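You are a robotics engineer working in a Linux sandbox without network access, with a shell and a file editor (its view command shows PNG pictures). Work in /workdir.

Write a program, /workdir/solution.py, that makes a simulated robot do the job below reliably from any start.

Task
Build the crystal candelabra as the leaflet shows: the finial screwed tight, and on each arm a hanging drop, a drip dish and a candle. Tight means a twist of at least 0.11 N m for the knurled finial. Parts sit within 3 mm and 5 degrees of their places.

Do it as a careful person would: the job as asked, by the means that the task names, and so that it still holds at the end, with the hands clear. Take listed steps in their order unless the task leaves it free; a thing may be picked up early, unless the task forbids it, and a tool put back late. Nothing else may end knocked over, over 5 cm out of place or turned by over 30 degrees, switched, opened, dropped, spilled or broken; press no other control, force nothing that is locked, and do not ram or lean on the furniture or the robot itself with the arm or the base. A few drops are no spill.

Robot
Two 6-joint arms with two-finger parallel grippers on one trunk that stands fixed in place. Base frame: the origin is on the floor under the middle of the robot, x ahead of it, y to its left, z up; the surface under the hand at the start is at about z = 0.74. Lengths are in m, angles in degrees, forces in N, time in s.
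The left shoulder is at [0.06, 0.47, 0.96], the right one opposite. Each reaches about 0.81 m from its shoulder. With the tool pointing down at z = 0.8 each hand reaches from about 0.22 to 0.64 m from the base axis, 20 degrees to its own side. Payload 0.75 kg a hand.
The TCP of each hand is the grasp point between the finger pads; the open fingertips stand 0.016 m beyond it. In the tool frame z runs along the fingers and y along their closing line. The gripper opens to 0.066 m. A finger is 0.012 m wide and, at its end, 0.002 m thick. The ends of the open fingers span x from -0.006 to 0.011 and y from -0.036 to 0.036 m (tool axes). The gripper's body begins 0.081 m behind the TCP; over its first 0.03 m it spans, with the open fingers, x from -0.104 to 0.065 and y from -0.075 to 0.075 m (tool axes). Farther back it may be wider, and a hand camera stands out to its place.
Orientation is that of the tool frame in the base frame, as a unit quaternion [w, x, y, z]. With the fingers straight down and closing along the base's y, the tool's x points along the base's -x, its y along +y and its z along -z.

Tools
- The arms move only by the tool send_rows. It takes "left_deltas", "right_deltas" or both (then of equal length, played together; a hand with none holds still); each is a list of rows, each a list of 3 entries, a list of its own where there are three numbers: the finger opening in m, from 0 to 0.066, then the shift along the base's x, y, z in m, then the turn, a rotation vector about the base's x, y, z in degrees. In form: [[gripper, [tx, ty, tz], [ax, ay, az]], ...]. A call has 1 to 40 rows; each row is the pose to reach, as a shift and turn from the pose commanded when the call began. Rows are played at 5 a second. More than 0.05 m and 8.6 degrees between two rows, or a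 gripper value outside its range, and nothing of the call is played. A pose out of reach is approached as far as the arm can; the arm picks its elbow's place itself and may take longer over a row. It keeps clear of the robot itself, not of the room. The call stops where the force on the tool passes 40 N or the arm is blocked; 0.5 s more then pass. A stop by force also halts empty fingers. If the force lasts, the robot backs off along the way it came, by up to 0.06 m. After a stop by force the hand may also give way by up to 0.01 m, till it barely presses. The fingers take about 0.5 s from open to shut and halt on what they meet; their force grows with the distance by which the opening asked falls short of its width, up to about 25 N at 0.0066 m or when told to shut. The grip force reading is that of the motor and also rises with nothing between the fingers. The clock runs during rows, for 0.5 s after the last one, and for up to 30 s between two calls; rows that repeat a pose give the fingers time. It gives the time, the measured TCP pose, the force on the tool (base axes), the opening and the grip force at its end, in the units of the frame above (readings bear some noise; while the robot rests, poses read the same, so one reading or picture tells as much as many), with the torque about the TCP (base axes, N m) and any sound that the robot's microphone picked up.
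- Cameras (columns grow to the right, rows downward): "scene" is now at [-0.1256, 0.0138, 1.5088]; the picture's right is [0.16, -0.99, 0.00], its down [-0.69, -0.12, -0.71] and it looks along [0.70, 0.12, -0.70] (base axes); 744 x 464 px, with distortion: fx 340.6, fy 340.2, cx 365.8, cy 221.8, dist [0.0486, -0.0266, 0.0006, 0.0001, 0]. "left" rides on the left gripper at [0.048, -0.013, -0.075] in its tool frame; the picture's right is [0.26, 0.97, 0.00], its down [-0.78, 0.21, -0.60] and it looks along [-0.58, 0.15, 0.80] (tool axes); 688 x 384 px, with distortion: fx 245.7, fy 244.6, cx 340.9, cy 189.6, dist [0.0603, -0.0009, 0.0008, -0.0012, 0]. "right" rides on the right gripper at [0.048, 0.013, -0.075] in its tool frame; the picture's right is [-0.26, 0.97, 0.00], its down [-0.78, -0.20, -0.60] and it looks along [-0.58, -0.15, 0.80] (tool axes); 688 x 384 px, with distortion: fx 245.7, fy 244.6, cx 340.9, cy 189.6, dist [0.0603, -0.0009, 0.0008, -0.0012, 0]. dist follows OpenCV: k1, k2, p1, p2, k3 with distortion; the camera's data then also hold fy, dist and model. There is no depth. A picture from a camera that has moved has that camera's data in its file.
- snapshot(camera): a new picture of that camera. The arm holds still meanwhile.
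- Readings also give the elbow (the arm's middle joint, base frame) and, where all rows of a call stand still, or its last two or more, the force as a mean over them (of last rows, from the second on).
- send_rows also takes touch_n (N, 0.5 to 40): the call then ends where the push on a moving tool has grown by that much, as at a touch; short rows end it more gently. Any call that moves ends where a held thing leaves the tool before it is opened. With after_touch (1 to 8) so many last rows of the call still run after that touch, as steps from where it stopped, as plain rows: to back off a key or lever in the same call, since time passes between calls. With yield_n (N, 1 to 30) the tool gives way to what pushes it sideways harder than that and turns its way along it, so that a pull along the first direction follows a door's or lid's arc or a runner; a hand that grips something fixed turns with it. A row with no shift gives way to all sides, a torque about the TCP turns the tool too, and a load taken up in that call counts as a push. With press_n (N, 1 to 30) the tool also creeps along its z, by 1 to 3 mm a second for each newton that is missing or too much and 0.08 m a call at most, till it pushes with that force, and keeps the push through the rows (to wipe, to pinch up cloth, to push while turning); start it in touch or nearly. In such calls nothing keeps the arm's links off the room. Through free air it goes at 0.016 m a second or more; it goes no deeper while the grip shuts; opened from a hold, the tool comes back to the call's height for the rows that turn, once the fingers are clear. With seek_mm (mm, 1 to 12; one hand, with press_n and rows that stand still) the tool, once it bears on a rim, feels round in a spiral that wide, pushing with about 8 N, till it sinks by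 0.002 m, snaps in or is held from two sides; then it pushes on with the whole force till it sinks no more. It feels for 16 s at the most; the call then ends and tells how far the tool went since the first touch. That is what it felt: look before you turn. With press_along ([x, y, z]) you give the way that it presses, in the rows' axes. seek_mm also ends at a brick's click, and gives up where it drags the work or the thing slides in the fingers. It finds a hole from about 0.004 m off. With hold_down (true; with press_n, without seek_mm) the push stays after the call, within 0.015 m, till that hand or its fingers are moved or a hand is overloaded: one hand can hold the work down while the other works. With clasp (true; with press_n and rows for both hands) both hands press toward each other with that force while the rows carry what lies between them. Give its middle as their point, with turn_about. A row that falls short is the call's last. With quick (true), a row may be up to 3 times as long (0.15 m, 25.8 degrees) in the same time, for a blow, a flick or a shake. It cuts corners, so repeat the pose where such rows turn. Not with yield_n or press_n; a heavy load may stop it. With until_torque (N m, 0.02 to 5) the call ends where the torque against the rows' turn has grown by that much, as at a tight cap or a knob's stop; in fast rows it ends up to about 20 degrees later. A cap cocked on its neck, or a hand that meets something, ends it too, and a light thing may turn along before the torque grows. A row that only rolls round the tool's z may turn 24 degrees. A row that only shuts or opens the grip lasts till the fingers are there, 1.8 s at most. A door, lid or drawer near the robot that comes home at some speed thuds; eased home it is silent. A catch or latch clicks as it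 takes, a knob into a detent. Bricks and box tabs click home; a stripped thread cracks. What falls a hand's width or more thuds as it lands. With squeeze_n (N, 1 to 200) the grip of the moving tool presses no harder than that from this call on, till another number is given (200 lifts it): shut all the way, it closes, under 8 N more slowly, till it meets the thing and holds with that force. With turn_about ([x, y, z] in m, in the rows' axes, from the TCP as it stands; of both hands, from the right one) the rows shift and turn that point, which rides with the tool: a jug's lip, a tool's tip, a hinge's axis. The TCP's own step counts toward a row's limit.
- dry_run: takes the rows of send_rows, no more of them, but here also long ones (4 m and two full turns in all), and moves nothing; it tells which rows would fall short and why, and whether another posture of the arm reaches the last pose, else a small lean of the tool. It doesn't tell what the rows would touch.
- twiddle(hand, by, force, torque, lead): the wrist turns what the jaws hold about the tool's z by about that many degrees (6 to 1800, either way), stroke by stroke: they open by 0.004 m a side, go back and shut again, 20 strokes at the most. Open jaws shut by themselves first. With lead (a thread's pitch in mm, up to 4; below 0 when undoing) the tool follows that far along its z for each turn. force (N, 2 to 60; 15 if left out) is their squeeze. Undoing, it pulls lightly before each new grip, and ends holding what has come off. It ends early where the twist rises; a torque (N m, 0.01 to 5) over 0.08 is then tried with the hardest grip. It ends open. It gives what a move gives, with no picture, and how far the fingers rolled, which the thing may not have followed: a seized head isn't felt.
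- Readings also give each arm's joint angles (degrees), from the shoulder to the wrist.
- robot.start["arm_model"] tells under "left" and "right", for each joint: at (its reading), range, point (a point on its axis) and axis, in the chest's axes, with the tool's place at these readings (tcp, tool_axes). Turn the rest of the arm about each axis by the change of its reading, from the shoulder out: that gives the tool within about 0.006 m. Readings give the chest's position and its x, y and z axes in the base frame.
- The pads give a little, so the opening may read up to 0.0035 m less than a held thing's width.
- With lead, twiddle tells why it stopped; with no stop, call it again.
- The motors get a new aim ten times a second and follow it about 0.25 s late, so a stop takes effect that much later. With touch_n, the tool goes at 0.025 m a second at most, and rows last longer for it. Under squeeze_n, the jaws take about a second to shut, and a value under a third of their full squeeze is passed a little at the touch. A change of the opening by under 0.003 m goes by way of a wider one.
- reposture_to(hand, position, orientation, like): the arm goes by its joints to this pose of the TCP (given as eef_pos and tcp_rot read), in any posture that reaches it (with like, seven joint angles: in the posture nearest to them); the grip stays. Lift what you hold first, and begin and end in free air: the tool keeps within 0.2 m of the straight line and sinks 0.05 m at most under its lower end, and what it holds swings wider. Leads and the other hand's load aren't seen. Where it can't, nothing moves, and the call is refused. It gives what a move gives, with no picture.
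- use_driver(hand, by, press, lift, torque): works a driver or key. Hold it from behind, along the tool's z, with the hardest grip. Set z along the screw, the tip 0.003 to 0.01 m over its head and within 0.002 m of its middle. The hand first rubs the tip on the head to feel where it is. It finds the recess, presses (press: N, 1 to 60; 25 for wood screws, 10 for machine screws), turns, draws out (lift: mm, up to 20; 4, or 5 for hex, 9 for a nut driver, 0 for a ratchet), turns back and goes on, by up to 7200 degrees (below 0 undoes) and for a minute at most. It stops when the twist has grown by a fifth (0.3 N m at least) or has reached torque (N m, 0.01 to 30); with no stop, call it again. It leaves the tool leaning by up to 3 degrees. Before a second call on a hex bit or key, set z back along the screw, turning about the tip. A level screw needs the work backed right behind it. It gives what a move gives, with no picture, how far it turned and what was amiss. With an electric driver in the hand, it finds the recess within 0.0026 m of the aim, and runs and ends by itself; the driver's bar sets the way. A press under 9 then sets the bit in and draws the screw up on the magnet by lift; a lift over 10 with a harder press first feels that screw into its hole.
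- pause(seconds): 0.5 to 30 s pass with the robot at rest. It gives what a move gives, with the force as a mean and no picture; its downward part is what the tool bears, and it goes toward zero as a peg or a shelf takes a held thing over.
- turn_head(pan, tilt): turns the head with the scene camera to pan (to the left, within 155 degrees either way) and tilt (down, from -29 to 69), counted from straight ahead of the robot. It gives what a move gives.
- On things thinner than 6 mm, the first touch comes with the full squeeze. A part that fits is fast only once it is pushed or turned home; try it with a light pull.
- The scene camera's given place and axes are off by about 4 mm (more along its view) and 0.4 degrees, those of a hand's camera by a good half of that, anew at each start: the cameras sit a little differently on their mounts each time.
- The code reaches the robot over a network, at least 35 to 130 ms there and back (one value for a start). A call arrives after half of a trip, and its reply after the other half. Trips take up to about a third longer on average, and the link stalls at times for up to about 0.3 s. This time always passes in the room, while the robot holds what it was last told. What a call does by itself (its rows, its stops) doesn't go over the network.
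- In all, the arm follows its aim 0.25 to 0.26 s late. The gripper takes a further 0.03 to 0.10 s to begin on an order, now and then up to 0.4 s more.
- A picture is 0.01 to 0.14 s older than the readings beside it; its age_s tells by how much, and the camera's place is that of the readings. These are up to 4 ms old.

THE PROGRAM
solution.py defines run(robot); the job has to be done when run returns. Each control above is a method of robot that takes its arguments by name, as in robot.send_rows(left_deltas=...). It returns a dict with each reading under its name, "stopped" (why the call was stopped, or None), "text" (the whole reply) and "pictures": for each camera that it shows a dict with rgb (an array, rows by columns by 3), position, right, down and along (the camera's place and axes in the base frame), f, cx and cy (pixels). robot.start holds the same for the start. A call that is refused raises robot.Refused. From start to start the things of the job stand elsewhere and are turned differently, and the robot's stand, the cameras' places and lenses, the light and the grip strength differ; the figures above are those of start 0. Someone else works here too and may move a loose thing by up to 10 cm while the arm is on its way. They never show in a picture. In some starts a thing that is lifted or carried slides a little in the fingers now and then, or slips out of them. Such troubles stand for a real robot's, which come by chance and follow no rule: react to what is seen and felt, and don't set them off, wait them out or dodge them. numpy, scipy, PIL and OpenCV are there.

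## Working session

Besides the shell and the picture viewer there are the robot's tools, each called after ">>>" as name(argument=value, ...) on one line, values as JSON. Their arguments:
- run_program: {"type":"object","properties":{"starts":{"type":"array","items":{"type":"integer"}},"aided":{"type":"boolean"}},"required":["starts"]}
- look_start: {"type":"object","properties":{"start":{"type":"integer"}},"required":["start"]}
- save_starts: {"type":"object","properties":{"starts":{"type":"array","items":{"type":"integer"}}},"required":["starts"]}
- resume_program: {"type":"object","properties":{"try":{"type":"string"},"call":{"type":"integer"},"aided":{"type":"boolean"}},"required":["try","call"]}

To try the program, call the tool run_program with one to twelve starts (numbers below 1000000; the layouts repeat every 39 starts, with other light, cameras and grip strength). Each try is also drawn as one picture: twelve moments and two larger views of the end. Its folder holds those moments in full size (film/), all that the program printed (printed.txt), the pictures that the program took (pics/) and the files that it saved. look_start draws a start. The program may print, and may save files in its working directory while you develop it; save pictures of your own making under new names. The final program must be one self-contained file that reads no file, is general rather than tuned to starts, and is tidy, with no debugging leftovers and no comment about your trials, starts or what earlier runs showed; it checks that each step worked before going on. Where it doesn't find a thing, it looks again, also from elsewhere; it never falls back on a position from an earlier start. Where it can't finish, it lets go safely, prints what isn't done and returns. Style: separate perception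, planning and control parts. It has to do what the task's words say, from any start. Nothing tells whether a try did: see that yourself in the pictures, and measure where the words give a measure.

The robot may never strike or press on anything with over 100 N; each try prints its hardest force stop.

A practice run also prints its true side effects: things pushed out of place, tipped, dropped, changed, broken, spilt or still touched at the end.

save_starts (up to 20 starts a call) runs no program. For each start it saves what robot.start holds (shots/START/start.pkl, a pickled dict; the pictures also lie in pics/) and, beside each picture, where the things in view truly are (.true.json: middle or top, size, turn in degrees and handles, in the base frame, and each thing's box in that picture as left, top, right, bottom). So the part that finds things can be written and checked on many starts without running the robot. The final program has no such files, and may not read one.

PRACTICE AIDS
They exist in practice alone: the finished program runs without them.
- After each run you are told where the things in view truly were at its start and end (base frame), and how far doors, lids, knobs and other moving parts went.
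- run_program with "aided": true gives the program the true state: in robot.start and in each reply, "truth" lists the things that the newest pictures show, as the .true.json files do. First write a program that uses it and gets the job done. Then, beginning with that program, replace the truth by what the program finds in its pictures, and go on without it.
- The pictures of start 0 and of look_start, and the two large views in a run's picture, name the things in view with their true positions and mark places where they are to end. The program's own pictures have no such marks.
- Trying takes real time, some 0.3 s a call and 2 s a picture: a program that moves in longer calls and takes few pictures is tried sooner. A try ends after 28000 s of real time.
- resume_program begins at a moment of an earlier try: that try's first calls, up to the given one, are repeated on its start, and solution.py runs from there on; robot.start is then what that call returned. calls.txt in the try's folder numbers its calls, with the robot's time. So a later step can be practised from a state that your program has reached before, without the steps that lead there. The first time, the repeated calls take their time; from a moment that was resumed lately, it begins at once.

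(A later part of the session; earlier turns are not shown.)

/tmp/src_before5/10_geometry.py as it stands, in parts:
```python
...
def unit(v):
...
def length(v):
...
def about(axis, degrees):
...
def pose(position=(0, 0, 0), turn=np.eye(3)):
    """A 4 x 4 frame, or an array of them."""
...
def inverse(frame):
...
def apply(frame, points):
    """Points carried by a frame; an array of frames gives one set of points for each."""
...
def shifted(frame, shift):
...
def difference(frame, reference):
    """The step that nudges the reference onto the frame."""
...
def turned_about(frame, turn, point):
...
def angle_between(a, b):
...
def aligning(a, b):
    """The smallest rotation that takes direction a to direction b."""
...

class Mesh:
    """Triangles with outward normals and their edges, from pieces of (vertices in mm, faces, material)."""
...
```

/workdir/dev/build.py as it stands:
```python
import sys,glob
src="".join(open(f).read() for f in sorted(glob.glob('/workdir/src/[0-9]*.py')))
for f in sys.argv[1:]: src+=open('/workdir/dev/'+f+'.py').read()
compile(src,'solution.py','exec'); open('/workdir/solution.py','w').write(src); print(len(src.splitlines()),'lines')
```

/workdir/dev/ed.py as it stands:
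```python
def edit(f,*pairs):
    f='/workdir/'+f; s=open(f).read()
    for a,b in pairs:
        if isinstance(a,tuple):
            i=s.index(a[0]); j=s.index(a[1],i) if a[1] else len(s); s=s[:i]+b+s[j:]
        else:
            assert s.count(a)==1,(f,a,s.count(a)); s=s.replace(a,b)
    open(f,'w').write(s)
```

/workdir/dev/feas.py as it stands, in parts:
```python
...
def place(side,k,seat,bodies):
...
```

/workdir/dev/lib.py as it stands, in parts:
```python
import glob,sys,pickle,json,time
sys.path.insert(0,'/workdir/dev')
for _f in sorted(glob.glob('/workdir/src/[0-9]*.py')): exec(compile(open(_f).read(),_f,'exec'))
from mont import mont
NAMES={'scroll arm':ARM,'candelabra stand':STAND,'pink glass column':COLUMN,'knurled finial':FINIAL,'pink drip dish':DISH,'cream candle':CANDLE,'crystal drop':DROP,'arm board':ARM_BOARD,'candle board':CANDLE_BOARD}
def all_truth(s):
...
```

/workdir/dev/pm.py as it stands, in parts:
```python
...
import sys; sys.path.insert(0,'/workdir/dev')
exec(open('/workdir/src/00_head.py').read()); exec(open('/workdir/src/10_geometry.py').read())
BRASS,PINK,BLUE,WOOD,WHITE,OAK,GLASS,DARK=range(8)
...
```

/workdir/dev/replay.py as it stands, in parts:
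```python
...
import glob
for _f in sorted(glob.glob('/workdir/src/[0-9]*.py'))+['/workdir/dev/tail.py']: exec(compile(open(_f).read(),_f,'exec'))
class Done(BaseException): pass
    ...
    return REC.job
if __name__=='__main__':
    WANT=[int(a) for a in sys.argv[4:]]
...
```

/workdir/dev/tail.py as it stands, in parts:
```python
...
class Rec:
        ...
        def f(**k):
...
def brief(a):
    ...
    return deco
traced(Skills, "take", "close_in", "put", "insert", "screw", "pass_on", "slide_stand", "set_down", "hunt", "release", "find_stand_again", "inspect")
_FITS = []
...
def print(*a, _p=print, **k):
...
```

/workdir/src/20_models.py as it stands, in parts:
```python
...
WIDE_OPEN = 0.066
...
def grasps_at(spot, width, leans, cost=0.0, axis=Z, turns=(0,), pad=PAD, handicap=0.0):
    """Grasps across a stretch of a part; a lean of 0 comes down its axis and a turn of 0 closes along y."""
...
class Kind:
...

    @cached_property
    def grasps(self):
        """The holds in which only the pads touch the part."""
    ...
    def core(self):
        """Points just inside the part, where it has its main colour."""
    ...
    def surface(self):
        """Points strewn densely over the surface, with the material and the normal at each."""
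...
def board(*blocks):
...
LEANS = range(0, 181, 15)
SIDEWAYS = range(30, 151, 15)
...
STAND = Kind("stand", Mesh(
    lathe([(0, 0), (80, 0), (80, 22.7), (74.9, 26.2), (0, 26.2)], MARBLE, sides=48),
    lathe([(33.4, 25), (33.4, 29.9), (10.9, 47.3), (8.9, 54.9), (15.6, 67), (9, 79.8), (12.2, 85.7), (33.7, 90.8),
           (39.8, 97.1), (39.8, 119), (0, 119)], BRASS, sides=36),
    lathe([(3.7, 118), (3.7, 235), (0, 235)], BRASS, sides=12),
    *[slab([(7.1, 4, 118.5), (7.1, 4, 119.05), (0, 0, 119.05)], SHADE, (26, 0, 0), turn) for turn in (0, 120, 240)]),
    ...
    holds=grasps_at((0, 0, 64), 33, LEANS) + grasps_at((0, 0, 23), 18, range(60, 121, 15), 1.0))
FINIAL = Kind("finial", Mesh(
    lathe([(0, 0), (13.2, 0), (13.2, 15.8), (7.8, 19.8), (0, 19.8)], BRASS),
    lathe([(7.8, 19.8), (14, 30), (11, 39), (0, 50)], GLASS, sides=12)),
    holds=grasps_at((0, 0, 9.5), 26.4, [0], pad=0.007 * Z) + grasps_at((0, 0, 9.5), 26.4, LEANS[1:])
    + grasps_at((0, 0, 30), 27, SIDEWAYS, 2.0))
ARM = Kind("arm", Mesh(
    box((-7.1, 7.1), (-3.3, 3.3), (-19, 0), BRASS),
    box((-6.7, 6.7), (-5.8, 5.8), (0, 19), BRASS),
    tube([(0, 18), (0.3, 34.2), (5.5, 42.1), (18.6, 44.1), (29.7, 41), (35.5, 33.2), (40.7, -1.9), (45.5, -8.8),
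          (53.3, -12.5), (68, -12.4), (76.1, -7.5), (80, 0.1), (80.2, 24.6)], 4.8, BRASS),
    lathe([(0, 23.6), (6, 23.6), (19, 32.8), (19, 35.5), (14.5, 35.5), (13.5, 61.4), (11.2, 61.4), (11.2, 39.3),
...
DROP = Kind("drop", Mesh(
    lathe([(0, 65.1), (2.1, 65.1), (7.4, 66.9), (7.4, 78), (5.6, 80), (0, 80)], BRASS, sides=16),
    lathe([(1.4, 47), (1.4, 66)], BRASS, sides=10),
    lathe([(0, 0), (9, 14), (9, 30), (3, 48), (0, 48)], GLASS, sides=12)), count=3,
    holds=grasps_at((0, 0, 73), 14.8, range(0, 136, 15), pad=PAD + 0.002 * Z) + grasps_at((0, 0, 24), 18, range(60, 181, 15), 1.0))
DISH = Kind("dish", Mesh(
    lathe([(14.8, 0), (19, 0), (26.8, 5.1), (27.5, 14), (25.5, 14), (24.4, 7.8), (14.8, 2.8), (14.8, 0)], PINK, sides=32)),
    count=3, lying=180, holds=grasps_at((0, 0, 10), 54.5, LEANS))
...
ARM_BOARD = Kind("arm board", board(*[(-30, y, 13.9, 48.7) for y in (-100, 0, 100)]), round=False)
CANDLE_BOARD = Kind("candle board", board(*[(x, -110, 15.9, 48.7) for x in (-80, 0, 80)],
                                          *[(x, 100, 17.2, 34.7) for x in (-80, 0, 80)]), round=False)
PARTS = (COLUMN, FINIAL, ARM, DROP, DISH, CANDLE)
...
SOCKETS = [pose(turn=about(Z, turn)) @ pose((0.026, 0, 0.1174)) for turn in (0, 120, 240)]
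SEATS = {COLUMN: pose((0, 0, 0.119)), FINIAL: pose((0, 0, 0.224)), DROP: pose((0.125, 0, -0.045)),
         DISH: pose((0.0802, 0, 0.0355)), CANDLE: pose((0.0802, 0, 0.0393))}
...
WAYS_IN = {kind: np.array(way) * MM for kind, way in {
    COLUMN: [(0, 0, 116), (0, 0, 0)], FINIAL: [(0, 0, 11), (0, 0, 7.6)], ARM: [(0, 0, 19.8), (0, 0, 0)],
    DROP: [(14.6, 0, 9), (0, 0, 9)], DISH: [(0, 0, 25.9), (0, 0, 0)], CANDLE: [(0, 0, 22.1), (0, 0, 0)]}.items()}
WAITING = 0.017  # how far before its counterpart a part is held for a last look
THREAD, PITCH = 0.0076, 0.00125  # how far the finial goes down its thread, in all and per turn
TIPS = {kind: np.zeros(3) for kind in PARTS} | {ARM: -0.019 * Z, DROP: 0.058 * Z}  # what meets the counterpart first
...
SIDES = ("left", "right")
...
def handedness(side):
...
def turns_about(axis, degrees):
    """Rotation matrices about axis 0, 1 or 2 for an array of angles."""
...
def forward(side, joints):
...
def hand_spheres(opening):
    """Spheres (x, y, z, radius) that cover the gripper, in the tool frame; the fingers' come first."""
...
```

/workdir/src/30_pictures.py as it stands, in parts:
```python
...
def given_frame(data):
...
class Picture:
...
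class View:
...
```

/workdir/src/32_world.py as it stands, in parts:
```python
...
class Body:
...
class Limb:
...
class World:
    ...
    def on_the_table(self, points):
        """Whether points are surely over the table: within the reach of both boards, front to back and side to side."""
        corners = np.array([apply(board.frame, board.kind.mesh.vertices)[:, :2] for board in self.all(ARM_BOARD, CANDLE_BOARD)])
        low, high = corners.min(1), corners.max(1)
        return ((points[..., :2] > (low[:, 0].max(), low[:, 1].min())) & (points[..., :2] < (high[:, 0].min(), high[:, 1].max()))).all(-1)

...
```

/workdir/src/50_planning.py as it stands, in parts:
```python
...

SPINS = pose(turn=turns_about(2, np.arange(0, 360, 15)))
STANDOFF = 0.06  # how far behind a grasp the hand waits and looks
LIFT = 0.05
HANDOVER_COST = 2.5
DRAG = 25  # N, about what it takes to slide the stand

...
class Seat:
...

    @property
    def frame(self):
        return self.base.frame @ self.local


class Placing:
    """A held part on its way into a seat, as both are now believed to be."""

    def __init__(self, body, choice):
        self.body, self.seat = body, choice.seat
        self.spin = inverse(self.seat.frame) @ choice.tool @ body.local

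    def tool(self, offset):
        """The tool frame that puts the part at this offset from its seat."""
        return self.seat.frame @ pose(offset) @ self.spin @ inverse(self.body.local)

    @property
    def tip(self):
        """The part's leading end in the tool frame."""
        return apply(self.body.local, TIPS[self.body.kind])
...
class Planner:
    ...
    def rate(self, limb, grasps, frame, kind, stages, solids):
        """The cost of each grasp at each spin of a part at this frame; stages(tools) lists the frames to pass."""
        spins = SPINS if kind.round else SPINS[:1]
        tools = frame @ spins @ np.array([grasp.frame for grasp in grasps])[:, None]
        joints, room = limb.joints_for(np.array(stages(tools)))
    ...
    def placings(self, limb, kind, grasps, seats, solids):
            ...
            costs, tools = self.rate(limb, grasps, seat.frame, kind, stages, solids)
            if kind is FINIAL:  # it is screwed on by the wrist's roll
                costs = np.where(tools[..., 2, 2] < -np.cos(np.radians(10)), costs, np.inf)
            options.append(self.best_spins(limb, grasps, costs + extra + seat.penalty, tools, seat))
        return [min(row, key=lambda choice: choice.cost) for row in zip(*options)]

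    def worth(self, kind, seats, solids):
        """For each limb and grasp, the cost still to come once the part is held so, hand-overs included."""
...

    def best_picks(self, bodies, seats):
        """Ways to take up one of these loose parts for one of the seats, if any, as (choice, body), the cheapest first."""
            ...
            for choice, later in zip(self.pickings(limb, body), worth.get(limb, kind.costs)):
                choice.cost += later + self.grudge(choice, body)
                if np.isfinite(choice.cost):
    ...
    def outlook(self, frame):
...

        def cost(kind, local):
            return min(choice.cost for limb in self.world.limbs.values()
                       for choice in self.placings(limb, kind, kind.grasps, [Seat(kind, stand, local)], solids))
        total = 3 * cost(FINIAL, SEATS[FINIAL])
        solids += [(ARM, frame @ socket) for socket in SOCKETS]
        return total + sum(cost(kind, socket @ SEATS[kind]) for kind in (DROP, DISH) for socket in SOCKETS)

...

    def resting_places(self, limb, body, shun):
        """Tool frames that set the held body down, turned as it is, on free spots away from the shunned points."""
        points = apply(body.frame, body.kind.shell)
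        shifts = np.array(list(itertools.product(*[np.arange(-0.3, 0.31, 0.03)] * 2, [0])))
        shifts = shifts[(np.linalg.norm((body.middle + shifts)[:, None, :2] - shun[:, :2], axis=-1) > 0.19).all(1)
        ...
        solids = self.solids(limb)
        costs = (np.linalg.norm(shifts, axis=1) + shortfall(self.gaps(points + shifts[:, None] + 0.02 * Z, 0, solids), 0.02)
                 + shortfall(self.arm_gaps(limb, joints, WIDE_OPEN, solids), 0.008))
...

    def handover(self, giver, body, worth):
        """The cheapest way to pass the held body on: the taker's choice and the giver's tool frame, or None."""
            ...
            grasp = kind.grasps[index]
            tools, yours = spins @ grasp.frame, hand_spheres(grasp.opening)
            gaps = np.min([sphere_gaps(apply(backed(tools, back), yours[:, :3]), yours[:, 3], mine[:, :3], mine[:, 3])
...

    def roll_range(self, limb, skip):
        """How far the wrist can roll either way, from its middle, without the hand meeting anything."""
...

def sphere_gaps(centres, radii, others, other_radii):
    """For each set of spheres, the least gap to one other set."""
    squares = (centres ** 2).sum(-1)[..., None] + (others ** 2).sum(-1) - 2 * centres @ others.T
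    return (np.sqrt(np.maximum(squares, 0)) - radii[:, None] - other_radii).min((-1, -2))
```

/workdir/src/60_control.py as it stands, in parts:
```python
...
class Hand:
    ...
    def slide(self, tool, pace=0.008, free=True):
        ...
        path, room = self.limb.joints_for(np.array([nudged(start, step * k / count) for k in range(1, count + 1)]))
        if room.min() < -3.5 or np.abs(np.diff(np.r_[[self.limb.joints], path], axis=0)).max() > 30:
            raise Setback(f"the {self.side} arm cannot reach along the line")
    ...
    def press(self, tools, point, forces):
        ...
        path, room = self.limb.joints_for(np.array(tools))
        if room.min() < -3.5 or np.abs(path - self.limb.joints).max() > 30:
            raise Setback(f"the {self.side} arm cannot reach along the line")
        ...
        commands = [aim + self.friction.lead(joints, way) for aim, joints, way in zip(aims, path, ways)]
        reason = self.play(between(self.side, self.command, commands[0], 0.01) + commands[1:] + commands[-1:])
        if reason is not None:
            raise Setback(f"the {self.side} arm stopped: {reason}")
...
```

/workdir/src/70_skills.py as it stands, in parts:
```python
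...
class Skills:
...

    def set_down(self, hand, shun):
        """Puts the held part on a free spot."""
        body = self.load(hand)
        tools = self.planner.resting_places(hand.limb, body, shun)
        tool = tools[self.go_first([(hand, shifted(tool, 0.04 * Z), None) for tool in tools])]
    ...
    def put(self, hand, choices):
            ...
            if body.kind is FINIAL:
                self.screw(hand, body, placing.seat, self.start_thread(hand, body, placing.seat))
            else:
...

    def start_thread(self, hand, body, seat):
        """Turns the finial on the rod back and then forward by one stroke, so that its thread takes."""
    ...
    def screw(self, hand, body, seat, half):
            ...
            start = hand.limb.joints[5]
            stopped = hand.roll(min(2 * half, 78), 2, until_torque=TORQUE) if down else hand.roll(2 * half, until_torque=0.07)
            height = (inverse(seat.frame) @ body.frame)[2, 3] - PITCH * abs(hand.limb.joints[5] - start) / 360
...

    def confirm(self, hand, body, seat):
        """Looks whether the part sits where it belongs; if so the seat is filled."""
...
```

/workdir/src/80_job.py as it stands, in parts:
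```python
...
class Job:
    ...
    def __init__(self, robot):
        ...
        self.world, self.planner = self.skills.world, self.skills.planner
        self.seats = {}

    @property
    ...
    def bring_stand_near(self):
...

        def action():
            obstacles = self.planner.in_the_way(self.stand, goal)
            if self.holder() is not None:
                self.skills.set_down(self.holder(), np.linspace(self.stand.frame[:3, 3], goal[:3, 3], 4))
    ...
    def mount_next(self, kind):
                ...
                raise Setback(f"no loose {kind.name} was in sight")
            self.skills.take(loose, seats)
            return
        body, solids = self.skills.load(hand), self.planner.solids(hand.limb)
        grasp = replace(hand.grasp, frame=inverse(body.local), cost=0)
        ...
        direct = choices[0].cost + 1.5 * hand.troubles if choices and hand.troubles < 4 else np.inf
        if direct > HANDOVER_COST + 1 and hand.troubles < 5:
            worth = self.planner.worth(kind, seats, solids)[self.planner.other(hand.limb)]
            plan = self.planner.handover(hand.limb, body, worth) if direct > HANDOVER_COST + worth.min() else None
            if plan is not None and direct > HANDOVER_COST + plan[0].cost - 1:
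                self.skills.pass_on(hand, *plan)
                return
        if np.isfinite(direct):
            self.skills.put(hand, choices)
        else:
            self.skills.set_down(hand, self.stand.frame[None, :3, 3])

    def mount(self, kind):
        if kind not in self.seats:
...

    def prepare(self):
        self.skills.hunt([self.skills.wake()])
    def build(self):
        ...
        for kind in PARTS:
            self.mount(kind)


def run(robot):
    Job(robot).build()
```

```bash
cd /workdir; cat > dev/dry.py <<'E'
"""python dev/dry.py S1 S2 ... [-v]: kinematic smoke test (perfect perception, no physics) of the whole job"""
import sys; sys.path.insert(0,'/workdir/dev')
OFFLINE=True
from lib import all_truth,truth_frame as _tf,NAMES as _N
import glob,json
for _f in sorted(glob.glob('/workdir/src/[0-9]*.py'))+['/workdir/dev/tail.py']: exec(compile(open(_f).read(),_f,'exec'))
VERB='-v' in sys.argv
EV=[]
_L=LOG
def LOG(*a):
    if a[0] in ('>','SETBACK'): EV.append(a)
    if VERB: _L(*a)
KN={k.name:k for k in (STAND,ARM_BOARD,CANDLE_BOARD)+PARTS}
class R:
    count=0; last={}; truth={}
def _init(rig,robot):
    rig.world=World({k:(parked(k),0.066) for k in SIDES}); rig.hands={}
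    for side in SIDES:
        h=Hand.__new__(Hand); h.rig,h.side,h.limb=rig,side,rig.world.limbs[side]
        h.friction=Friction(side); h.friction.values=lambda j:(np.zeros(6),np.full(6,1e-4)); h.command,h.opening,h.grasp,h.width,h.troubles=h.limb.joints,WIDE_OPEN,None,0.0,0
        rig.hands[side]=h
        rig.world.mount_camera(side,pose((0.048,0.013*handedness(side),-0.075),np.array([[-0.26*handedness(side),0.97,0],[-0.78,-0.2*handedness(side),-0.6],[-0.58,-0.15*handedness(side),0.8]]).T))
Rig.__init__=_init
ROWS=[0]
def _play(h,commands,**o):
    REC.count+=1+len(commands)//41; ROWS[0]+=len(commands)
    F=forward(h.side,np.array([h.command]+list(commands)))
    for a,b in zip(F,F[1:]):
        d=difference(b,a); assert length(d[:3])<0.05 and np.degrees(length(d[3:]))<8.6,('row',d)
    h.command=h.limb.joints=commands[-1]
    if h.opening>0: h.limb.opening=h.opening
    elif h.limb.opening>WIDTH[0] and h.rig.world and not getattr(h,'shut',0): h.limb.opening=WIDTH[0]-0.001
    h.shut=h.opening==0
    if o.get('until_torque') and h.rig.world.all(FINIAL)[0].local[2,3]<0.2245: return 'torque'
Hand.play=_play
WIDTH=[0.02]
_ci=Skills.close_in
def ci(s,hand,body,choice):
    WIDTH[0]=choice.grasp.width; _ci(s,hand,body,choice)
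Skills.close_in=ci
def _press(h,tools,point,forces,_p=Hand.press):
    _p(h,tools,point,forces)
    entering=len(tools)==37
    h.command=h.limb.joints=h.limb.joints_for(shifted(tools[-1],unit(forces[-1])*0.0025*entering))[0]
Hand.press=_press
Hand.haul=lambda h,tool,force:h.play(between(h.side,h.command,h.limb.joints_for(tool)[0],0.007)) is not None
def _pic(rig,c): REC.count+=1
Rig.picture=_pic
World.observe=lambda w,p,s={}:{b:None for b in w.bodies}
Skills.find_turn=lambda s,stand,p:s.cover()
def prepare(job,s):
    w=job.world
    for t in all_truth(s):
        if t['name'] in _N:
            k,F=_tf(t); w.add(KN[k.name],F,spread_of(1,1))
    for side in SIDES: job.skills.room.cover(w.limbs[side].spheres(w.limbs[side].joints,0.066)[0])
    job.skills.cover()
    return [k.name for k in PARTS if w.missing(k)]
def hunt(s,p): raise RuntimeError('hunt')
Skills.hunt=hunt
import builtins
for s in [int(a) for a in sys.argv[1:] if a[0]!='-']:
    REC=R(); EV.clear(); ROWS[0]=0; t0=time.process_time()
    job=Job(None); miss=prepare(job,s)
    for k in PARTS: k._c=getattr(k,'_c',k.count); k.count=k._c
    try:
        job.bring_stand_near()
        for kind in PARTS:
            try: job.mount(kind)
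            except RuntimeError:
                if kind is ARM: raise
        if hasattr(job,'finish'): job.finish()
        end='ok'
    except Exception as e: end=traceback.format_exc()[-700:] if not isinstance(e,Setback) else repr(e)
    n=lambda w:sum(e[1]==w for e in EV)
    builtins.print(s,end,'missing',miss,'calls',REC.count,'rows',ROWS[0],'pass',n('pass_on'),'down',n('set_down'),'slide',n('slide_stand'),'cpu%.0f'%(time.process_time()-t0),[e[1] for e in EV if e[0]=='SETBACK'][:6],flush=True)
E
(timeout 560 python dev/dry.py 2 0 4 > /tmp/d1.txt 2>&1 &) ; timeout 560 python dev/dry.py 11 13 19 > /tmp/d2.txt 2>&1; sleep 5; cat /tmp/d1.txt /tmp/d2.txt
```

```text
2 Setback('no arm finds a free way there') missing [] calls 279 rows 2467 pass 0 down 0 slide 0 cpu40 ['no arm finds a free way there', 'no arm finds a free way there', 'no arm finds a free way there', 'no arm finds a free way there', 'no arm finds a free way there', 'no arm finds a free way there']
0 Setback('no arm finds a free way there') missing [] calls 35 rows 279 pass 0 down 0 slide 1 cpu5 ['no arm finds a free way there', 'no arm finds a free way there', 'no arm finds a free way there', 'no arm finds a free way there', 'no arm finds a free way there', 'no arm finds a free way there']
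11 ok missing [] calls 445 rows 3987 pass 4 down 0 slide 1 cpu101 ['no arm finds a free way there', 'no arm finds a free way there', 'no arm finds a free way there', 'no arm finds a free way there']
```

```bash
cd /workdir; cat /tmp/d1.txt /tmp/d2.txt; pgrep -af dry.py
```

```text
2 Setback('no arm finds a free way there') missing [] calls 279 rows 2467 pass 0 down 0 slide 0 cpu40 ['no arm finds a free way there', 'no arm finds a free way there', 'no arm finds a free way there', 'no arm finds a free way there', 'no arm finds a free way there', 'no arm finds a free way there']
0 Setback('no arm finds a free way there') missing [] calls 35 rows 279 pass 0 down 0 slide 1 cpu5 ['no arm finds a free way there', 'no arm finds a free way there', 'no arm finds a free way there', 'no arm finds a free way there', 'no arm finds a free way there', 'no arm finds a free way there']
11 ok missing [] calls 445 rows 3987 pass 4 down 0 slide 1 cpu101 ['no arm finds a free way there', 'no arm finds a free way there', 'no arm finds a free way there', 'no arm finds a free way there']
```

```bash
cd /workdir; (timeout 100 python dev/dry.py 4 -v > /tmp/d1.txt 2>&1 &) ; timeout 100 python dev/dry.py 13 -v > /tmp/d2.txt 2>&1; sleep 1; grep -E '\] (>|SETB|stand)' /tmp/d1.txt | tail -22 | cut -c1-170; echo; grep -E '\] (>|SETB|stand)' /tmp/d2.txt | tail -22| cut -c1-170
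```

```text
[2285] > pass_on left <right c7.6 w28 h5 lean0 tool54 at[0.439, 0.086, 1.055]>  cpu93
[2288] > close_in right arm8 <right c7.6 w28 h5 lean0 tool54 at[0.439, 0.086, 1.055]> cpu93
[2298] > pass_on right <left c4.6 w28 h0.0 lean120 tool98 at[0.444, 0.097, 1.044]>  cpu93
[2301] > close_in left arm8 <left c4.6 w28 h0.0 lean120 tool98 at[0.444, 0.097, 1.044]> cpu94
[2311] > pass_on left <right c7.6 w28 h5 lean0 tool54 at[0.439, 0.086, 1.055]>  cpu94
[2314] > close_in right arm8 <right c7.6 w28 h5 lean0 tool54 at[0.439, 0.086, 1.055]> cpu94
[2324] > pass_on right <left c4.6 w28 h0.0 lean120 tool98 at[0.444, 0.097, 1.044]>  cpu94
[2327] > close_in left arm8 <left c4.6 w28 h0.0 lean120 tool98 at[0.444, 0.097, 1.044]> cpu94
[2337] > pass_on left <right c7.6 w28 h5 lean0 tool54 at[0.439, 0.086, 1.055]>  cpu95
[2340] > close_in right arm8 <right c7.6 w28 h5 lean0 tool54 at[0.439, 0.086, 1.055]> cpu95
[2350] > pass_on right <left c4.6 w28 h0.0 lean120 tool98 at[0.444, 0.097, 1.044]>  cpu95
[2353] > close_in left arm8 <left c4.6 w28 h0.0 lean120 tool98 at[0.444, 0.097, 1.044]> cpu95
[2363] > pass_on left <right c7.6 w28 h5 lean0 tool54 at[0.439, 0.086, 1.055]>  cpu96
[2366] > close_in right arm8 <right c7.6 w28 h5 lean0 tool54 at[0.439, 0.086, 1.055]> cpu96
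[2376] > pass_on right <left c4.6 w28 h0.0 lean120 tool98 at[0.444, 0.097, 1.044]>  cpu96
[2379] > close_in left arm8 <left c4.6 w28 h0.0 lean120 tool98 at[0.444, 0.097, 1.044]> cpu97
[2389] > pass_on left <right c7.6 w28 h5 lean0 tool54 at[0.439, 0.086, 1.055]>  cpu97
[2392] > close_in right arm8 <right c7.6 w28 h5 lean0 tool54 at[0.439, 0.086, 1.055]> cpu97
[2402] > pass_on right <left c4.6 w28 h0.0 lean120 tool98 at[0.444, 0.097, 1.044]>  cpu97
[2405] > close_in left arm8 <left c4.6 w28 h0.0 lean120 tool98 at[0.444, 0.097, 1.044]> cpu98
[2415] > pass_on left <right c7.6 w28 h5 lean0 tool54 at[0.439, 0.086, 1.055]>  cpu98
[2418] > close_in right arm8 <right c7.6 w28 h5 lean0 tool54 at[0.439, 0.086, 1.055]> cpu98

[2898] > pass_on right <left c4.4 w28 h0.0 lean120 tool98 at[0.354, 0.097, 1.044]>  cpu95
[2901] > close_in left arm8 <left c4.4 w28 h0.0 lean120 tool98 at[0.354, 0.097, 1.044]> cpu95
[2912] > pass_on left <right c7.4 w28 h5 lean0 tool54 at[0.344, 0.085, 1.049]>  cpu95
[2916] > close_in right arm8 <right c7.4 w28 h5 lean0 tool54 at[0.344, 0.085, 1.049]> cpu96
[2926] > pass_on right <left c4.4 w28 h0.0 lean120 tool98 at[0.354, 0.097, 1.044]>  cpu96
[2929] > close_in left arm8 <left c4.4 w28 h0.0 lean120 tool98 at[0.354, 0.097, 1.044]> cpu96
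[2940] > pass_on left <right c7.4 w28 h5 lean0 tool54 at[0.344, 0.085, 1.049]>  cpu96
[2944] > close_in right arm8 <right c7.4 w28 h5 lean0 tool54 at[0.344, 0.085, 1.049]> cpu96
[2954] > pass_on right <left c4.4 w28 h0.0 lean120 tool98 at[0.354, 0.097, 1.044]>  cpu97
[2957] > close_in left arm8 <left c4.4 w28 h0.0 lean120 tool98 at[0.354, 0.097, 1.044]> cpu97
[2968] > pass_on left <right c7.4 w28 h5 lean0 tool54 at[0.344, 0.085, 1.049]>  cpu97
[2972] > close_in right arm8 <right c7.4 w28 h5 lean0 tool54 at[0.344, 0.085, 1.049]> cpu97
[2982] > pass_on right <left c4.4 w28 h0.0 lean120 tool98 at[0.354, 0.097, 1.044]>  cpu97
[2985] > close_in left arm8 <left c4.4 w28 h0.0 lean120 tool98 at[0.354, 0.097, 1.044]> cpu98
[2996] > pass_on left <right c7.4 w28 h5 lean0 tool54 at[0.344, 0.085, 1.049]>  cpu98
[3000] > close_in right arm8 <right c7.4 w28 h5 lean0 tool54 at[0.344, 0.085, 1.049]> cpu98
[3010] > pass_on right <left c4.4 w28 h0.0 lean120 tool98 at[0.354, 0.097, 1.044]>  cpu98
[3013] > close_in left arm8 <left c4.4 w28 h0.0 lean120 tool98 at[0.354, 0.097, 1.044]> cpu98
[3024] > pass_on left <right c7.4 w28 h5 lean0 tool54 at[0.344, 0.085, 1.049]>  cpu99
[3028] > close_in right arm8 <right c7.4 w28 h5 lean0 tool54 at[0.344, 0.085, 1.049]> cpu99
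[3038] > pass_on right <left c4.4 w28 h0.0 lean120 tool98 at[0.354, 0.097, 1.044]>  cpu99
[3041] > close_in left arm8 <left c4.4 w28 h0.0 lean120 tool98 at[0.354, 0.097, 1.044]> cpu100
```

```bash
cd /workdir; cp -r src /tmp/src_before6; python - <<'E'
import sys; sys.path.insert(0,'dev')
from ed import edit
edit('src/20_models.py',
(('    @cached_property\n    def partners(self):','    @cached_property\n    def core(self):'),
'''    @property
    def spins(self):
        """The turns that leave the part looking the same."""
        return pose(turn=turns_about(2, np.arange(0, 360 if self.round else 1, 15)))

    @cached_property
    def holding_hands(self):
        """The middles of the gripper's spheres in each grasp."""
        return np.array([apply(grasp.frame, hand_spheres(grasp.width + 0.01)[:, :3]) for grasp in self.grasps])

    @cache
    def partners(self, index):
        """Which grasps leave room for the other hand to take the part over with this one."""
        grasp = self.grasps[index]
        spheres = hand_spheres(grasp.opening)
        return np.any([sphere_gaps(self.holding_hands, spheres[:, 3], centres, spheres[:, 3]) > 0.005
                       for centres in apply(self.spins[::2] @ grasp.frame, spheres[:, :3])], axis=0)

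'''))
edit('src/50_planning.py',
('SPINS = pose(turn=turns_about(2, np.arange(0, 360, 15)))\n',''),
('''        spins = SPINS if kind.round else SPINS[:1]
        tools = frame @ spins @''','''        tools = frame @ kind.spins @'''),
('''        spins = SPINS if kind.round else SPINS[:1]
        mine =''','''        mine ='''),
('tools, yours = spins @ grasp.frame','tools, yours = kind.spins @ grasp.frame'),
(('    def worth(self','    def best_picks'),
'''    def worth(self, kind, seats, solids, passes=2):
        """For each limb and grasp, the cost still to come once the part is held so, with up to so many hand-overs."""
        direct = {limb: np.array([choice.cost for choice in self.placings(limb, kind, kind.grasps, seats, solids)])
                  for limb in self.world.limbs.values()}

        def by_handover(later):
            chosen = np.r_[np.argsort(later)[:20], np.argsort(later)[20:120:4]]
            return HANDOVER_COST + kind.costs + np.min([np.where(kind.partners(k), later[k], np.inf) for k in chosen], axis=0)
        worth = direct
        for _ in range(passes):
            worth = {limb: np.minimum(direct[limb], by_handover(worth[self.other(limb)])) for limb in direct}
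        return worth

'''),
(('\n\ndef sphere_gaps',None),''))
edit('src/10_geometry.py',
('class Mesh:','''def sphere_gaps(centres, radii, others, other_radii):
    """For each set of spheres, the least gap to one other set."""
    squares = (centres ** 2).sum(-1)[..., None] + (others ** 2).sum(-1) - 2 * centres @ others.T
    return (np.sqrt(np.maximum(squares, 0)) - radii[:, None] - other_radii).min((-1, -2))


class Mesh:'''))
edit('src/80_job.py',
("        self.seats = {}\n","        self.seats, self.passes = {}, 0\n"),
("            self.skills.take(loose, seats)\n","            self.skills.take(loose, seats)\n            self.passes = 0\n"),
("if direct > HANDOVER_COST + 1 and hand.troubles < 5:","if direct > HANDOVER_COST + 1 and hand.troubles < 5 and self.passes < 3:"),
("self.planner.worth(kind, seats, solids)[","self.planner.worth(kind, seats, solids, int(self.passes < 2))["),
("                self.skills.pass_on(hand, *plan)\n","                self.skills.pass_on(hand, *plan)\n                self.passes += 1\n"),
("""            self.skills.set_down(hand, self.stand.frame[None, :3, 3])
""","""            self.skills.set_down(hand, self.stand.frame[None, :3, 3])
            raise Setback(f"the {kind.name} had to be set down")
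"""))
E
tail -5 src/50_planning.py | cut -c1-100; (timeout 100 python dev/dry.py 0 -v > /tmp/d1.txt 2>&1 &) ; timeout 100 python dev/dry.py 2 -v > /tmp/d2.txt 2>&1; sleep 1; grep -E '\] (>|SETB|stand)' /tmp/d1.txt | head -12 | cut -c1-170; echo; grep -E '\] (>|SETB|stand)' /tmp/d2.txt | grep -B6 -m2 SETB| cut -c1-170; tail -n1 /tmp/d?.txt | cut -c1-600
```

```text
        eyes = apply(tools[chosen], mount[None, :3, 3])
        lines = point + (eyes - point) * np.linspace(0.3, 0.9, 12)[:, None]
        costs = costs[chosen] + 2 * shortfall(self.gaps(lines, 0, self.solids(limb)), 0.015)
        costs = np.where(self.travel_gaps(limb, joints[chosen], WIDE_OPEN) > 0.025, costs, np.inf)
        return joints[chosen[costs.argmin()]] if np.isfinite(costs.min()) else None
[0] stand at [368.0, -24.0] goal [353.0, -54.0]
[0] > slide_stand stan7  cpu4
[1] > close_in right stan7 <right c0.9 w27 h0.0 lean60 tool60 at[0.368, -0.026, 0.801]> cpu4
[15] > take ['colu20']  cpu4
[16] > close_in left colu20 <left c1.4 w33 h0.0 lean30 tool30 at[0.563, 0.352, 0.812]> cpu5
[23] > put left <left c1.1 w33 h0.0 lean30 tool30 at[0.352, -0.053, 0.932]> cpu5
[29] > insert left  cpu5
[31] > release left colu20 stan7 cpu5
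[35] > take ['fini21']  cpu6
[35] SETBACK no arm finds a free way there
[35] > take ['fini21']  cpu6
[35] SETBACK no arm finds a free way there

[258] > take ['dish14', 'dish18']  cpu30
[260] > close_in right dish14 <right c2.6 w54 h0.0 lean30 tool30 at[0.45, -0.264, 0.759]> cpu33
[267] > put right <right c0.2 w54 h0.0 lean30 tool30 at[0.281, 0.135, 0.911]> cpu34
[273] > insert right  cpu35
[275] > release right dish14 arm8 cpu35
[279] > take ['dish18']  cpu35
[279] SETBACK no arm finds a free way there
[279] > take ['dish18']  cpu35
[279] SETBACK no arm finds a free way there
==> /tmp/d1.txt <==
0 Setback('no arm finds a free way there') missing [] calls 35 rows 279 pass 0 down 0 slide 1 cpu6 ['no arm finds a free way there', 'no arm finds a free way there', 'no arm finds a free way there', 'no arm finds a free way there', 'no arm finds a free way there', 'no arm finds a free way there']

==> /tmp/d2.txt <==
2 Setback('no arm finds a free way there') missing [] calls 279 rows 2467 pass 0 down 0 slide 0 cpu34 ['no arm finds a free way there', 'no arm finds a free way there', 'no arm finds a free way there', 'no arm finds a free way there', 'no arm finds a free way there', 'no arm finds a free way there']
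```

```bash
cd /workdir; python - <<'E'
s=open('dev/dry.py').read()
s=s.replace("for s in [int(a) for a in sys.argv[1:] if a[0]!='-']:\n    REC=R();","def dry(s):\n    global REC\n    REC=R();")
s+="    return job\nif __name__=='__main__':\n    for s in [int(a) for a in sys.argv[1:] if a[0]!='-']: dry(s)\n"
open('dev/dry.py','w').write(s)
E
cat > /tmp/q.py <<'E'
import sys; sys.path.insert(0,'/workdir/dev'); sys.argv=['x']
exec(open('/workdir/dev/dry.py').read().replace("__name__=='__main__'","0"))
for s,kind in ((0,FINIAL),(2,DISH)):
    job=dry(s); P=job.planner
    seats=[x for x in job.seats[kind] if x.part is None]; loose=[b for b in job.world.all(kind) if b.parent is None]
    for b in loose:
        builtins.print(b.frame[:3,3].round(3),angle_between(b.frame[:3,2],Z))
        for l in job.world.limbs.values():
            builtins.print(l.side,'pick',sorted([(round(float(c.cost),1),round(angle_between(c.grasp.frame[:3,2],-Z))) for c in P.pickings(l,b)])[:6])
            builtins.print(l.side,'worth',np.sort(P.worth(kind,seats,P.solids(skip=loose))[l])[:6].round(1))
    builtins.print([(brief(c)) for c,b in P.best_picks(loose,seats)[:8]])
E
timeout 300 python /tmp/q.py 2>&1 | cut -c1-400
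```

```text
0 Setback('no arm finds a free way there') missing [] calls 35 rows 279 pass 0 down 0 slide 1 cpu6 ['no arm finds a free way there', 'no arm finds a free way there', 'no arm finds a free way there', 'no arm finds a free way there', 'no arm finds a free way there', 'no arm finds a free way there']
[0.3 0.5 0.7] 0.0
left pick [(2.3, 30), (2.5, 15), (2.5, 15), (2.6, 30), (2.7, 30), (2.8, 30)]
left worth [2.8 2.8 2.8 2.8 2.8 2.8]
right pick [(inf, 0), (inf, 0), (inf, 15), (inf, 15), (inf, 30), (inf, 30)]
right worth [0.3 0.3 5.3 5.3 5.3 5.3]
[]
2 Setback('no arm finds a free way there') missing [] calls 279 rows 2467 pass 0 down 0 slide 0 cpu30 ['no arm finds a free way there', 'no arm finds a free way there', 'no arm finds a free way there', 'no arm finds a free way there', 'no arm finds a free way there', 'no arm finds a free way there']
[ 0.6 -0.1  0.7] 25.000000000000004
left pick [(inf, 0), (inf, 0), (inf, 15), (inf, 15), (inf, 30), (inf, 30)]
left worth [0.2 0.2 0.2 0.3 0.3 0.4]
right pick [(inf, 0), (inf, 0), (inf, 15), (inf, 15), (inf, 30), (inf, 30)]
right worth [2.7 2.7 2.7 2.7 2.7 2.7]
[]
```

```bash
cd /workdir; python - <<'E'
import sys; sys.path.insert(0,'dev')
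from ed import edit
edit('src/50_planning.py',
("HANDOVER_COST = 2.5\n","HANDOVER_COST, RELAY_COST = 2.5, 8  # of changing the grasp in the air, and by way of the table\n"),
("choice.cost += later + self.grudge(choice, body)","choice.cost += min(later, RELAY_COST) + self.grudge(choice, body)"),
(("    def resting_places(","        points = apply(body.frame, body.kind.shell)\n        shifts ="),
'''    def resting_places(self, limb, body, shun, seats):
        """Tool frames that set the held body down, turned as it is, away from the shunned points and handy for the seats."""
'''),
(("        costs = (np.linalg.norm(shifts, axis=1) + shortfall(self.gaps(points","    def handover("),
'''        free = np.minimum(self.gaps(points + shifts[:, None] + 0.02 * Z, 0, solids) - 0.012,
                          self.arm_gaps(limb, joints, WIDE_OPEN, solids)) > 0.003
        shifts = shifts[free][np.argsort(np.linalg.norm(shifts[free], axis=1))]
        places = [Body(body.kind, frame) for frame in distinct(body.kind, shifted(body.frame, shifts), 0.08, 16)]
        if seats and places:
            places = list(dict.fromkeys(place for _, place in self.best_picks(places, seats)))
        return [place.frame @ inverse(body.local) for place in places[:5]]

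'''))
edit('src/70_skills.py',
("def set_down(self, hand, shun):","def set_down(self, hand, shun, seats=()):"),
("resting_places(hand.limb, body, shun)","resting_places(hand.limb, body, shun, seats)"))
edit('src/80_job.py',("self.skills.set_down(hand, self.stand.frame[None, :3, 3])","self.skills.set_down(hand, self.stand.frame[None, :3, 3], seats)"))
E
timeout 200 python dev/dry.py 0 | cut -c1-900 & python - <<'E'
import sys; sys.path.insert(0,'/workdir/dev')
from lib import *
for t in all_truth(2):
    if 'dish' in t['name'] or 'stand' in t['name'] or 'board' in t['name']: print(t['name'],t['centre'],t['yaw'],t['tilt'])
E
wait
```

```text
candelabra stand [0.366, 0.2, 0.857] -113.0 0
pink drip dish [0.536, 0.242, 0.747] -108.0 0
pink drip dish [0.451, -0.265, 0.747] 177.0 0
pink drip dish [0.574, -0.147, 0.755] -23.0 25
candle board [0.396, -0.086, 0.764] -88.0 0
0 Setback('no arm finds a free way there') missing [] calls 43 rows 343 pass 0 down 8 slide 1 cpu6 ['no arm finds a free way there', 'no arm finds a free way there', 'no arm finds a free way there', 'no arm finds a free way there', 'no arm finds a free way there', 'no arm finds a free way there']
```

View /workdir/shots/2/pics/000_scene.png

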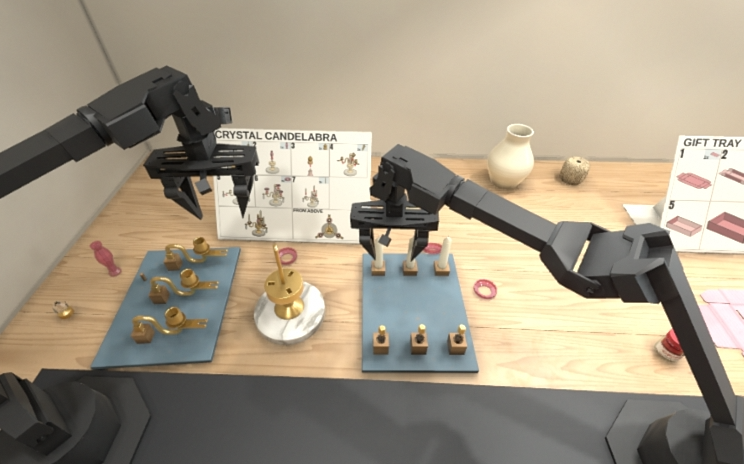

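```bash
cd /workdir; python - <<'E'
s=open('dev/dry.py').read()
s=s.replace("    for side in SIDES: job.skills.room.cover(","""    for b in w.all(DISH):
        if 5<angle_between(b.frame[:3,2],Z)<60:
            Fs=[turned_about(b.frame,about(Z,a),b.middle) for a in range(0,360,5)]
            def pen(F):
                P=apply(F,DISH.surface[0][::20]); return np.maximum(w.floor(P)-P[:,2],0).sum()
            b.local=min(Fs,key=pen)
    for side in SIDES: job.skills.room.cover(""")
open('dev/dry.py','w').write(s)
E
cat > /tmp/q.py <<'E'
import sys; sys.path.insert(0,'/workdir/dev'); sys.argv=['x']
exec(open('/workdir/dev/dry.py').read().replace("__name__=='__main__'","0"))
job=dry(0); P=self=job.planner; hand=job.holder(); limb=hand.limb; body=P.held_by(limb); shun=job.stand.frame[None,:3,3]
p=builtins.print
points = apply(body.frame, body.kind.shell)
shifts = np.array(list(itertools.product(*[np.arange(-0.3, 0.31, 0.03)] * 2, [0])))
shifts = shifts[(np.linalg.norm((body.middle + shifts)[:, None, :2] - shun[:, :2], axis=-1) > 0.19).all(1)& self.world.on_the_table(points + shifts[:, None]).all(1)]
p(len(shifts))
floors = self.world.floor(points + shifts[:, None])
shifts[:, 2] = floors.max(1) + 0.002 - points[:, 2].min()
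shifts = shifts[np.ptp(floors, axis=1) == 0]
joints, room = limb.joints_for(shifted(limb.frame, shifts))
shifts, joints = shifts[room > 8], joints[room > 8]
solids = self.solids(limb)
p(np.c_[(body.middle+shifts)*1e3,1e3*self.gaps(points + shifts[:, None] + 0.02 * Z, 0, solids),1e3*self.arm_gaps(limb, joints, WIDE_OPEN, solids)].round())
E
timeout 100 python /tmp/q.py 2>&1 | cut -c1-200 | head -50
```

```text
0 Setback('no arm finds a free way there') missing [] calls 43 rows 343 pass 0 down 8 slide 1 cpu6 ['no arm finds a free way there', 'no arm finds a free way there', 'no arm finds a free way there', '
0
Traceback (most recent call last):
  File "/tmp/q.py", line 15, in <module>
    p(np.c_[(body.middle+shifts)*1e3,1e3*self.gaps(points + shifts[:, None] + 0.02 * Z, 0, solids),1e3*self.arm_gaps(limb, joints, WIDE_OPEN, solids)].round())
                                         ~~~~~~~~~^^^^^^^^^^^^^^^^^^^^^^^^^^^^^^^^^^^^^^^^^^^^^^^^
  File "/workdir/src/50_planning.py", line 124, in gaps
    low, high, squares = points.min(0), points.max(0), (points ** 2).sum(1)
                         ~~~~~~~~~~^^^
ValueError: zero-size array to reduction operation minimum which has no identity
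```

```bash
cd /workdir; python - <<'E'
import sys; sys.path.insert(0,'dev')
from ed import edit
edit('src/32_world.py',
('''        corners = np.array([apply(board.frame, board.kind.mesh.vertices)[:, :2] for board in self.all(ARM_BOARD, CANDLE_BOARD)])
        low, high = corners.min(1), corners.max(1)
''','''        corners = [apply(board.frame, board.kind.mesh.vertices)[:, :2] for board in self.all(ARM_BOARD, CANDLE_BOARD)]
        low, high = np.array([each.min(0) for each in corners]), np.array([each.max(0) for each in corners])
'''))
edit('dev/dry.py',("    for b in w.all(DISH):\n","""    up=[b for b in w.all(ARM) if angle_between(b.frame[:3,2],Z)<8 and b.frame[2,3]>0.78]
    if not w.all(ARM_BOARD):
        d=pickle.load(open(f'/workdir/shots/{s}/start.pkl','rb'))['pictures']['scene']
        B=find_boards(View(Picture('scene',d,{}),given_frame(d)))
        if B: w.add(ARM_BOARD,max([f for k,f in B],key=lambda f:f[1,3]),spread_of(1,1))
    for b in w.all(DISH):
"""),("return [k.name for k in PARTS if w.missing(k)]","return [k.name for k in PARTS+(ARM_BOARD,CANDLE_BOARD) if w.missing(k)]"))
E
timeout 200 python dev/dry.py 0 | cut -c1-900 & timeout 200 python dev/dry.py 2 | cut -c1-900; wait
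```

```text
0 Setback('the finial had to be set down') missing [] calls 147 rows 903 pass 0 down 8 slide 1 cpu14 ['the finial had to be set down', 'the finial had to be set down', 'the finial had to be set down', 'the finial had to be set down', 'the finial had to be set down', 'the finial had to be set down']
2 Setback('no arm finds a free way there') missing [] calls 279 rows 2464 pass 0 down 0 slide 0 cpu33 ['no arm finds a free way there', 'no arm finds a free way there', 'no arm finds a free way there', 'no arm finds a free way there', 'no arm finds a free way there', 'no arm finds a free way there']
```

```bash
cd /workdir; python - <<'E'
import sys; sys.path.insert(0,'dev')
from ed import edit
edit('src/20_models.py',
('''    holds=grasps_at((0, 0, 9.5), 26.4, [0], pad=0.007 * Z) + grasps_at((0, 0, 9.5), 26.4, LEANS[1:])
    + grasps_at((0, 0, 30), 27, SIDEWAYS, 2.0))''',
'''    holds=[SCREWING] + grasps_at((0, 0, 9.5), 26.4, LEANS[1:], 0.4) + grasps_at((0, 0, 30), 27, SIDEWAYS, 3.0))'''),
('FINIAL = Kind("finial"','SCREWING = grasps_at((0, 0, 9.5), 26.4, [0], pad=0.007 * Z)[0]  # along the axis, so that the wrist\'s roll turns the finial\nFINIAL = Kind("finial"'),
('FINIAL: pose((0, 0, 0.224)), DROP','FINIAL: pose((0, 0, 0.2316)), DROP'),
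('FINIAL: [(0, 0, 11), (0, 0, 7.6)]','FINIAL: [(0, 0, 3.4), (0, 0, 0)]'),
("# how far the finial goes down its thread, in all and per turn","# how far the finial goes down its thread from there, in all and per turn"),
)
edit('src/50_planning.py',
('''            if kind is FINIAL:  # it is screwed on by the wrist's roll
                costs = np.where(tools[..., 2, 2] < -np.cos(np.radians(10)), costs, np.inf)
''',''),
('''        def cost(kind, local):
            return min(choice.cost for limb in self.world.limbs.values()
                       for choice in self.placings(limb, kind, kind.grasps, [Seat(kind, stand, local)], solids))
        total = 3 * cost(FINIAL, SEATS[FINIAL])
''','''        def cost(kind, local):
            grasps = [SCREWING] if kind is FINIAL else kind.grasps
            return min(choice.cost for limb in self.world.limbs.values()
                       for choice in self.placings(limb, kind, grasps, [Seat(kind, stand, local)], solids))
        total = 3 * cost(FINIAL, SEATS[FINIAL])
'''),
('''    def roll_range(self, limb, skip):''','''    def screwings(self, finial):
        """For each hand that can, a way to grip the finial from above with the wrist in its middle; the best first."""
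        def stages(tools):
            return [tools, backed(tools, 0.05)]
        options = []
        for limb in self.world.limbs.values():
            costs, tools = self.rate(limb, [SCREWING], finial.frame, FINIAL, stages, self.solids(skip=[finial]))
            costs += np.abs(limb.joints_for(tools)[0][..., 5]) / 100
            options += self.best_spins(limb, [SCREWING], costs, tools)
        return sorted([choice for choice in options if np.isfinite(choice.cost)], key=lambda choice: choice.cost)

    def swing(self, limb, axis, way):
        """Tool frames in which the hand swings its load about the z of a frame, one way (+1 or -1), as far as it can."""
        tools = axis @ pose(turn=turns_about(2, way * np.arange(0, 46, 3))) @ inverse(axis) @ limb.frame
        joints, room = limb.joints_for(tools)
        free = ((room > min(room[0], 2) - 1) & (np.abs(joints - joints[0]).max(1) < 50)
                & (self.arm_gaps(limb, joints, limb.opening, self.solids(limb)) > 0.001))
        return tools[:max(np.cumprod(free).sum(), 1)]

    def roll_range(self, limb, skip):'''))
edit('src/60_control.py',
("if room.min() < -3.5 or np.abs(path - self.limb.joints).max() > 30:","if room.min() < -3.5 or np.abs(np.diff(np.r_[[self.limb.joints], path], axis=0)).max() > 30:"),
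('''        reason = self.play(between(self.side, self.command, commands[0], 0.01) + commands[1:] + commands[-1:])
''','''        steps = zip([self.command] + commands, commands + commands[-1:])
        reason = self.play([row for start, goal in steps for row in between(self.side, start, goal, 0.02)])
'''))
edit('src/70_skills.py',
("self.screw(hand, body, placing.seat, self.start_thread(hand, body, placing.seat))","self.start_thread(hand, placing)"),
(("    def start_thread(","    def confirm("),
'''    def start_thread(self, hand, placing):
        """Turns the finial on the rod back and then forward, with a light push, so that its thread takes."""
        hand.slide(placing.tool(np.zeros(3)), free=False)
        back, forth = (self.planner.swing(hand.limb, placing.seat.frame, way) for way in (1, -1))
        tools = np.concatenate([back, back[::-2], forth[::2]])
        hand.press(tools, placing.tip, np.tile(1.5 * placing.way, (len(tools), 1)))

    def screw(self, finial):
        """Runs the finial down with a light grip, stroke by stroke, and tightens it with a hard one."""
        options = self.planner.screwings(finial)
        choice = options[self.go_first([(self.hands[choice.limb.side], backed(choice.tool, 0.05), 0.045) for choice in options])]
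        hand, down = self.hands[choice.limb.side], False
        self.look(hand, finial)
        hand.slide(backed(choice.tool, 0.015))
        self.look(hand, finial)
        hand.slide(choice.tool)
        half = self.planner.roll_range(hand.limb, [finial])
        try:
            for _ in range(int(THREAD / PITCH * 1.6 * 180 / half) + 4):
                stopped = self.stroke(hand, finial, half, down)
                if down and stopped:
                    return
                down = stopped
            raise Setback("the finial does not get tight")
        finally:
            self.let_go(hand, 0.045)

    def stroke(self, hand, finial, half, hard):
        """Rolls the open hand back, grips the finial and turns it on; returns whether its twist stopped the hand."""
        place = finial.parent.frame @ pose(finial.local[2, 3] * Z)
        joints = hand.limb.joints_for(place @ SCREWING.frame)[0]
        hand.follow([np.r_[joints[:5], -half * handedness(hand.side)]])
        hand.settle(pose(apply(place, SCREWING.frame[:3, 3]), aligning(hand.limb.frame[:3, 2], -place[:3, 2])
                         @ hand.limb.frame[:3, :3]), 0.0012, 0.007 * Z, Z)
        hand.grip(0, squeeze_n=200 if hard else 7)
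        gripped, start = hand.limb.opening > SCREWING.width - 0.005, hand.limb.joints[5]
        stopped = hand.roll(min(2 * half, 78), 2, until_torque=TORQUE) if hard else hand.roll(2 * half, until_torque=0.07)
        height = finial.local[2, 3] - PITCH * abs(hand.limb.joints[5] - start) / 360
        finial.local = pose(max(height, SEATS[FINIAL][2, 3] - THREAD) * Z)
        hand.rest()
        hand.grip(0.045, squeeze_n=200)
        if not gripped:
            raise Setback("the fingers missed the finial")
        return stopped is not None

'''))
edit('src/80_job.py',
('''    def prepare(self):''','''    def tighten(self):
        """Screws the finial down; it is tight once a hard twist has stopped the hand and it sits on the column."""
        seat = self.seats[FINIAL][0]

        def action():
            self.mount(FINIAL)
            self.skills.screw(seat.part)
            self.tight = True
        self.persist(action, lambda: self.tight)

    def prepare(self):'''),
("self.seats, self.passes = {}, 0","self.seats, self.passes, self.tight = {}, 0, False"),
("            self.mount(kind)\n\n\ndef run","            self.tighten() if kind is FINIAL else self.mount(kind)\n\n\ndef run"),
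('''        seat = self.seats[FINIAL][0]

        def action():
            self.mount(FINIAL)
            self.skills.screw(seat.part)''','''        def action():
            self.mount(FINIAL)
            self.skills.screw(self.seats[FINIAL][0].part)'''))
edit('dev/tail.py',("        job.mount(kind)\n","        job.tighten() if kind is FINIAL else job.mount(kind)\n"))
edit('dev/dry.py',("try: job.mount(kind)","try: job.tighten() if kind is FINIAL else job.mount(kind)"),("local[2,3]<0.2245","local[2,3]<0.2243"))
E
timeout 250 python dev/dry.py 0 | cut -c1-900 & timeout 250 python dev/dry.py 3 | cut -c1-900; wait
```

```text
0 Setback('no arm finds a free way there') missing [] calls 311 rows 2962 pass 4 down 0 slide 1 cpu25 ['the left arm cannot reach along the line', 'no arm finds a free way there', 'no arm finds a free way there', 'no arm finds a free way there', 'no arm finds a free way there', 'no arm finds a free way there']
3 ok missing [] calls 451 rows 4040 pass 4 down 1 slide 0 cpu58 ['the drop had to be set down']
```

```bash
cd /workdir; python dev/build.py tail x3; rm -rf /tmp/dry; mkdir -p /tmp/dry; cp -r src /tmp/dry/src; sed "s#/workdir/src#/tmp/dry/src#" dev/dry.py > /tmp/dry/dry.py; nohup nice -n 19 python /tmp/dry/dry.py $(seq 0 38) > /tmp/dry/all.txt 2>&1 & echo started
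```

```text
2644 lines
started
```

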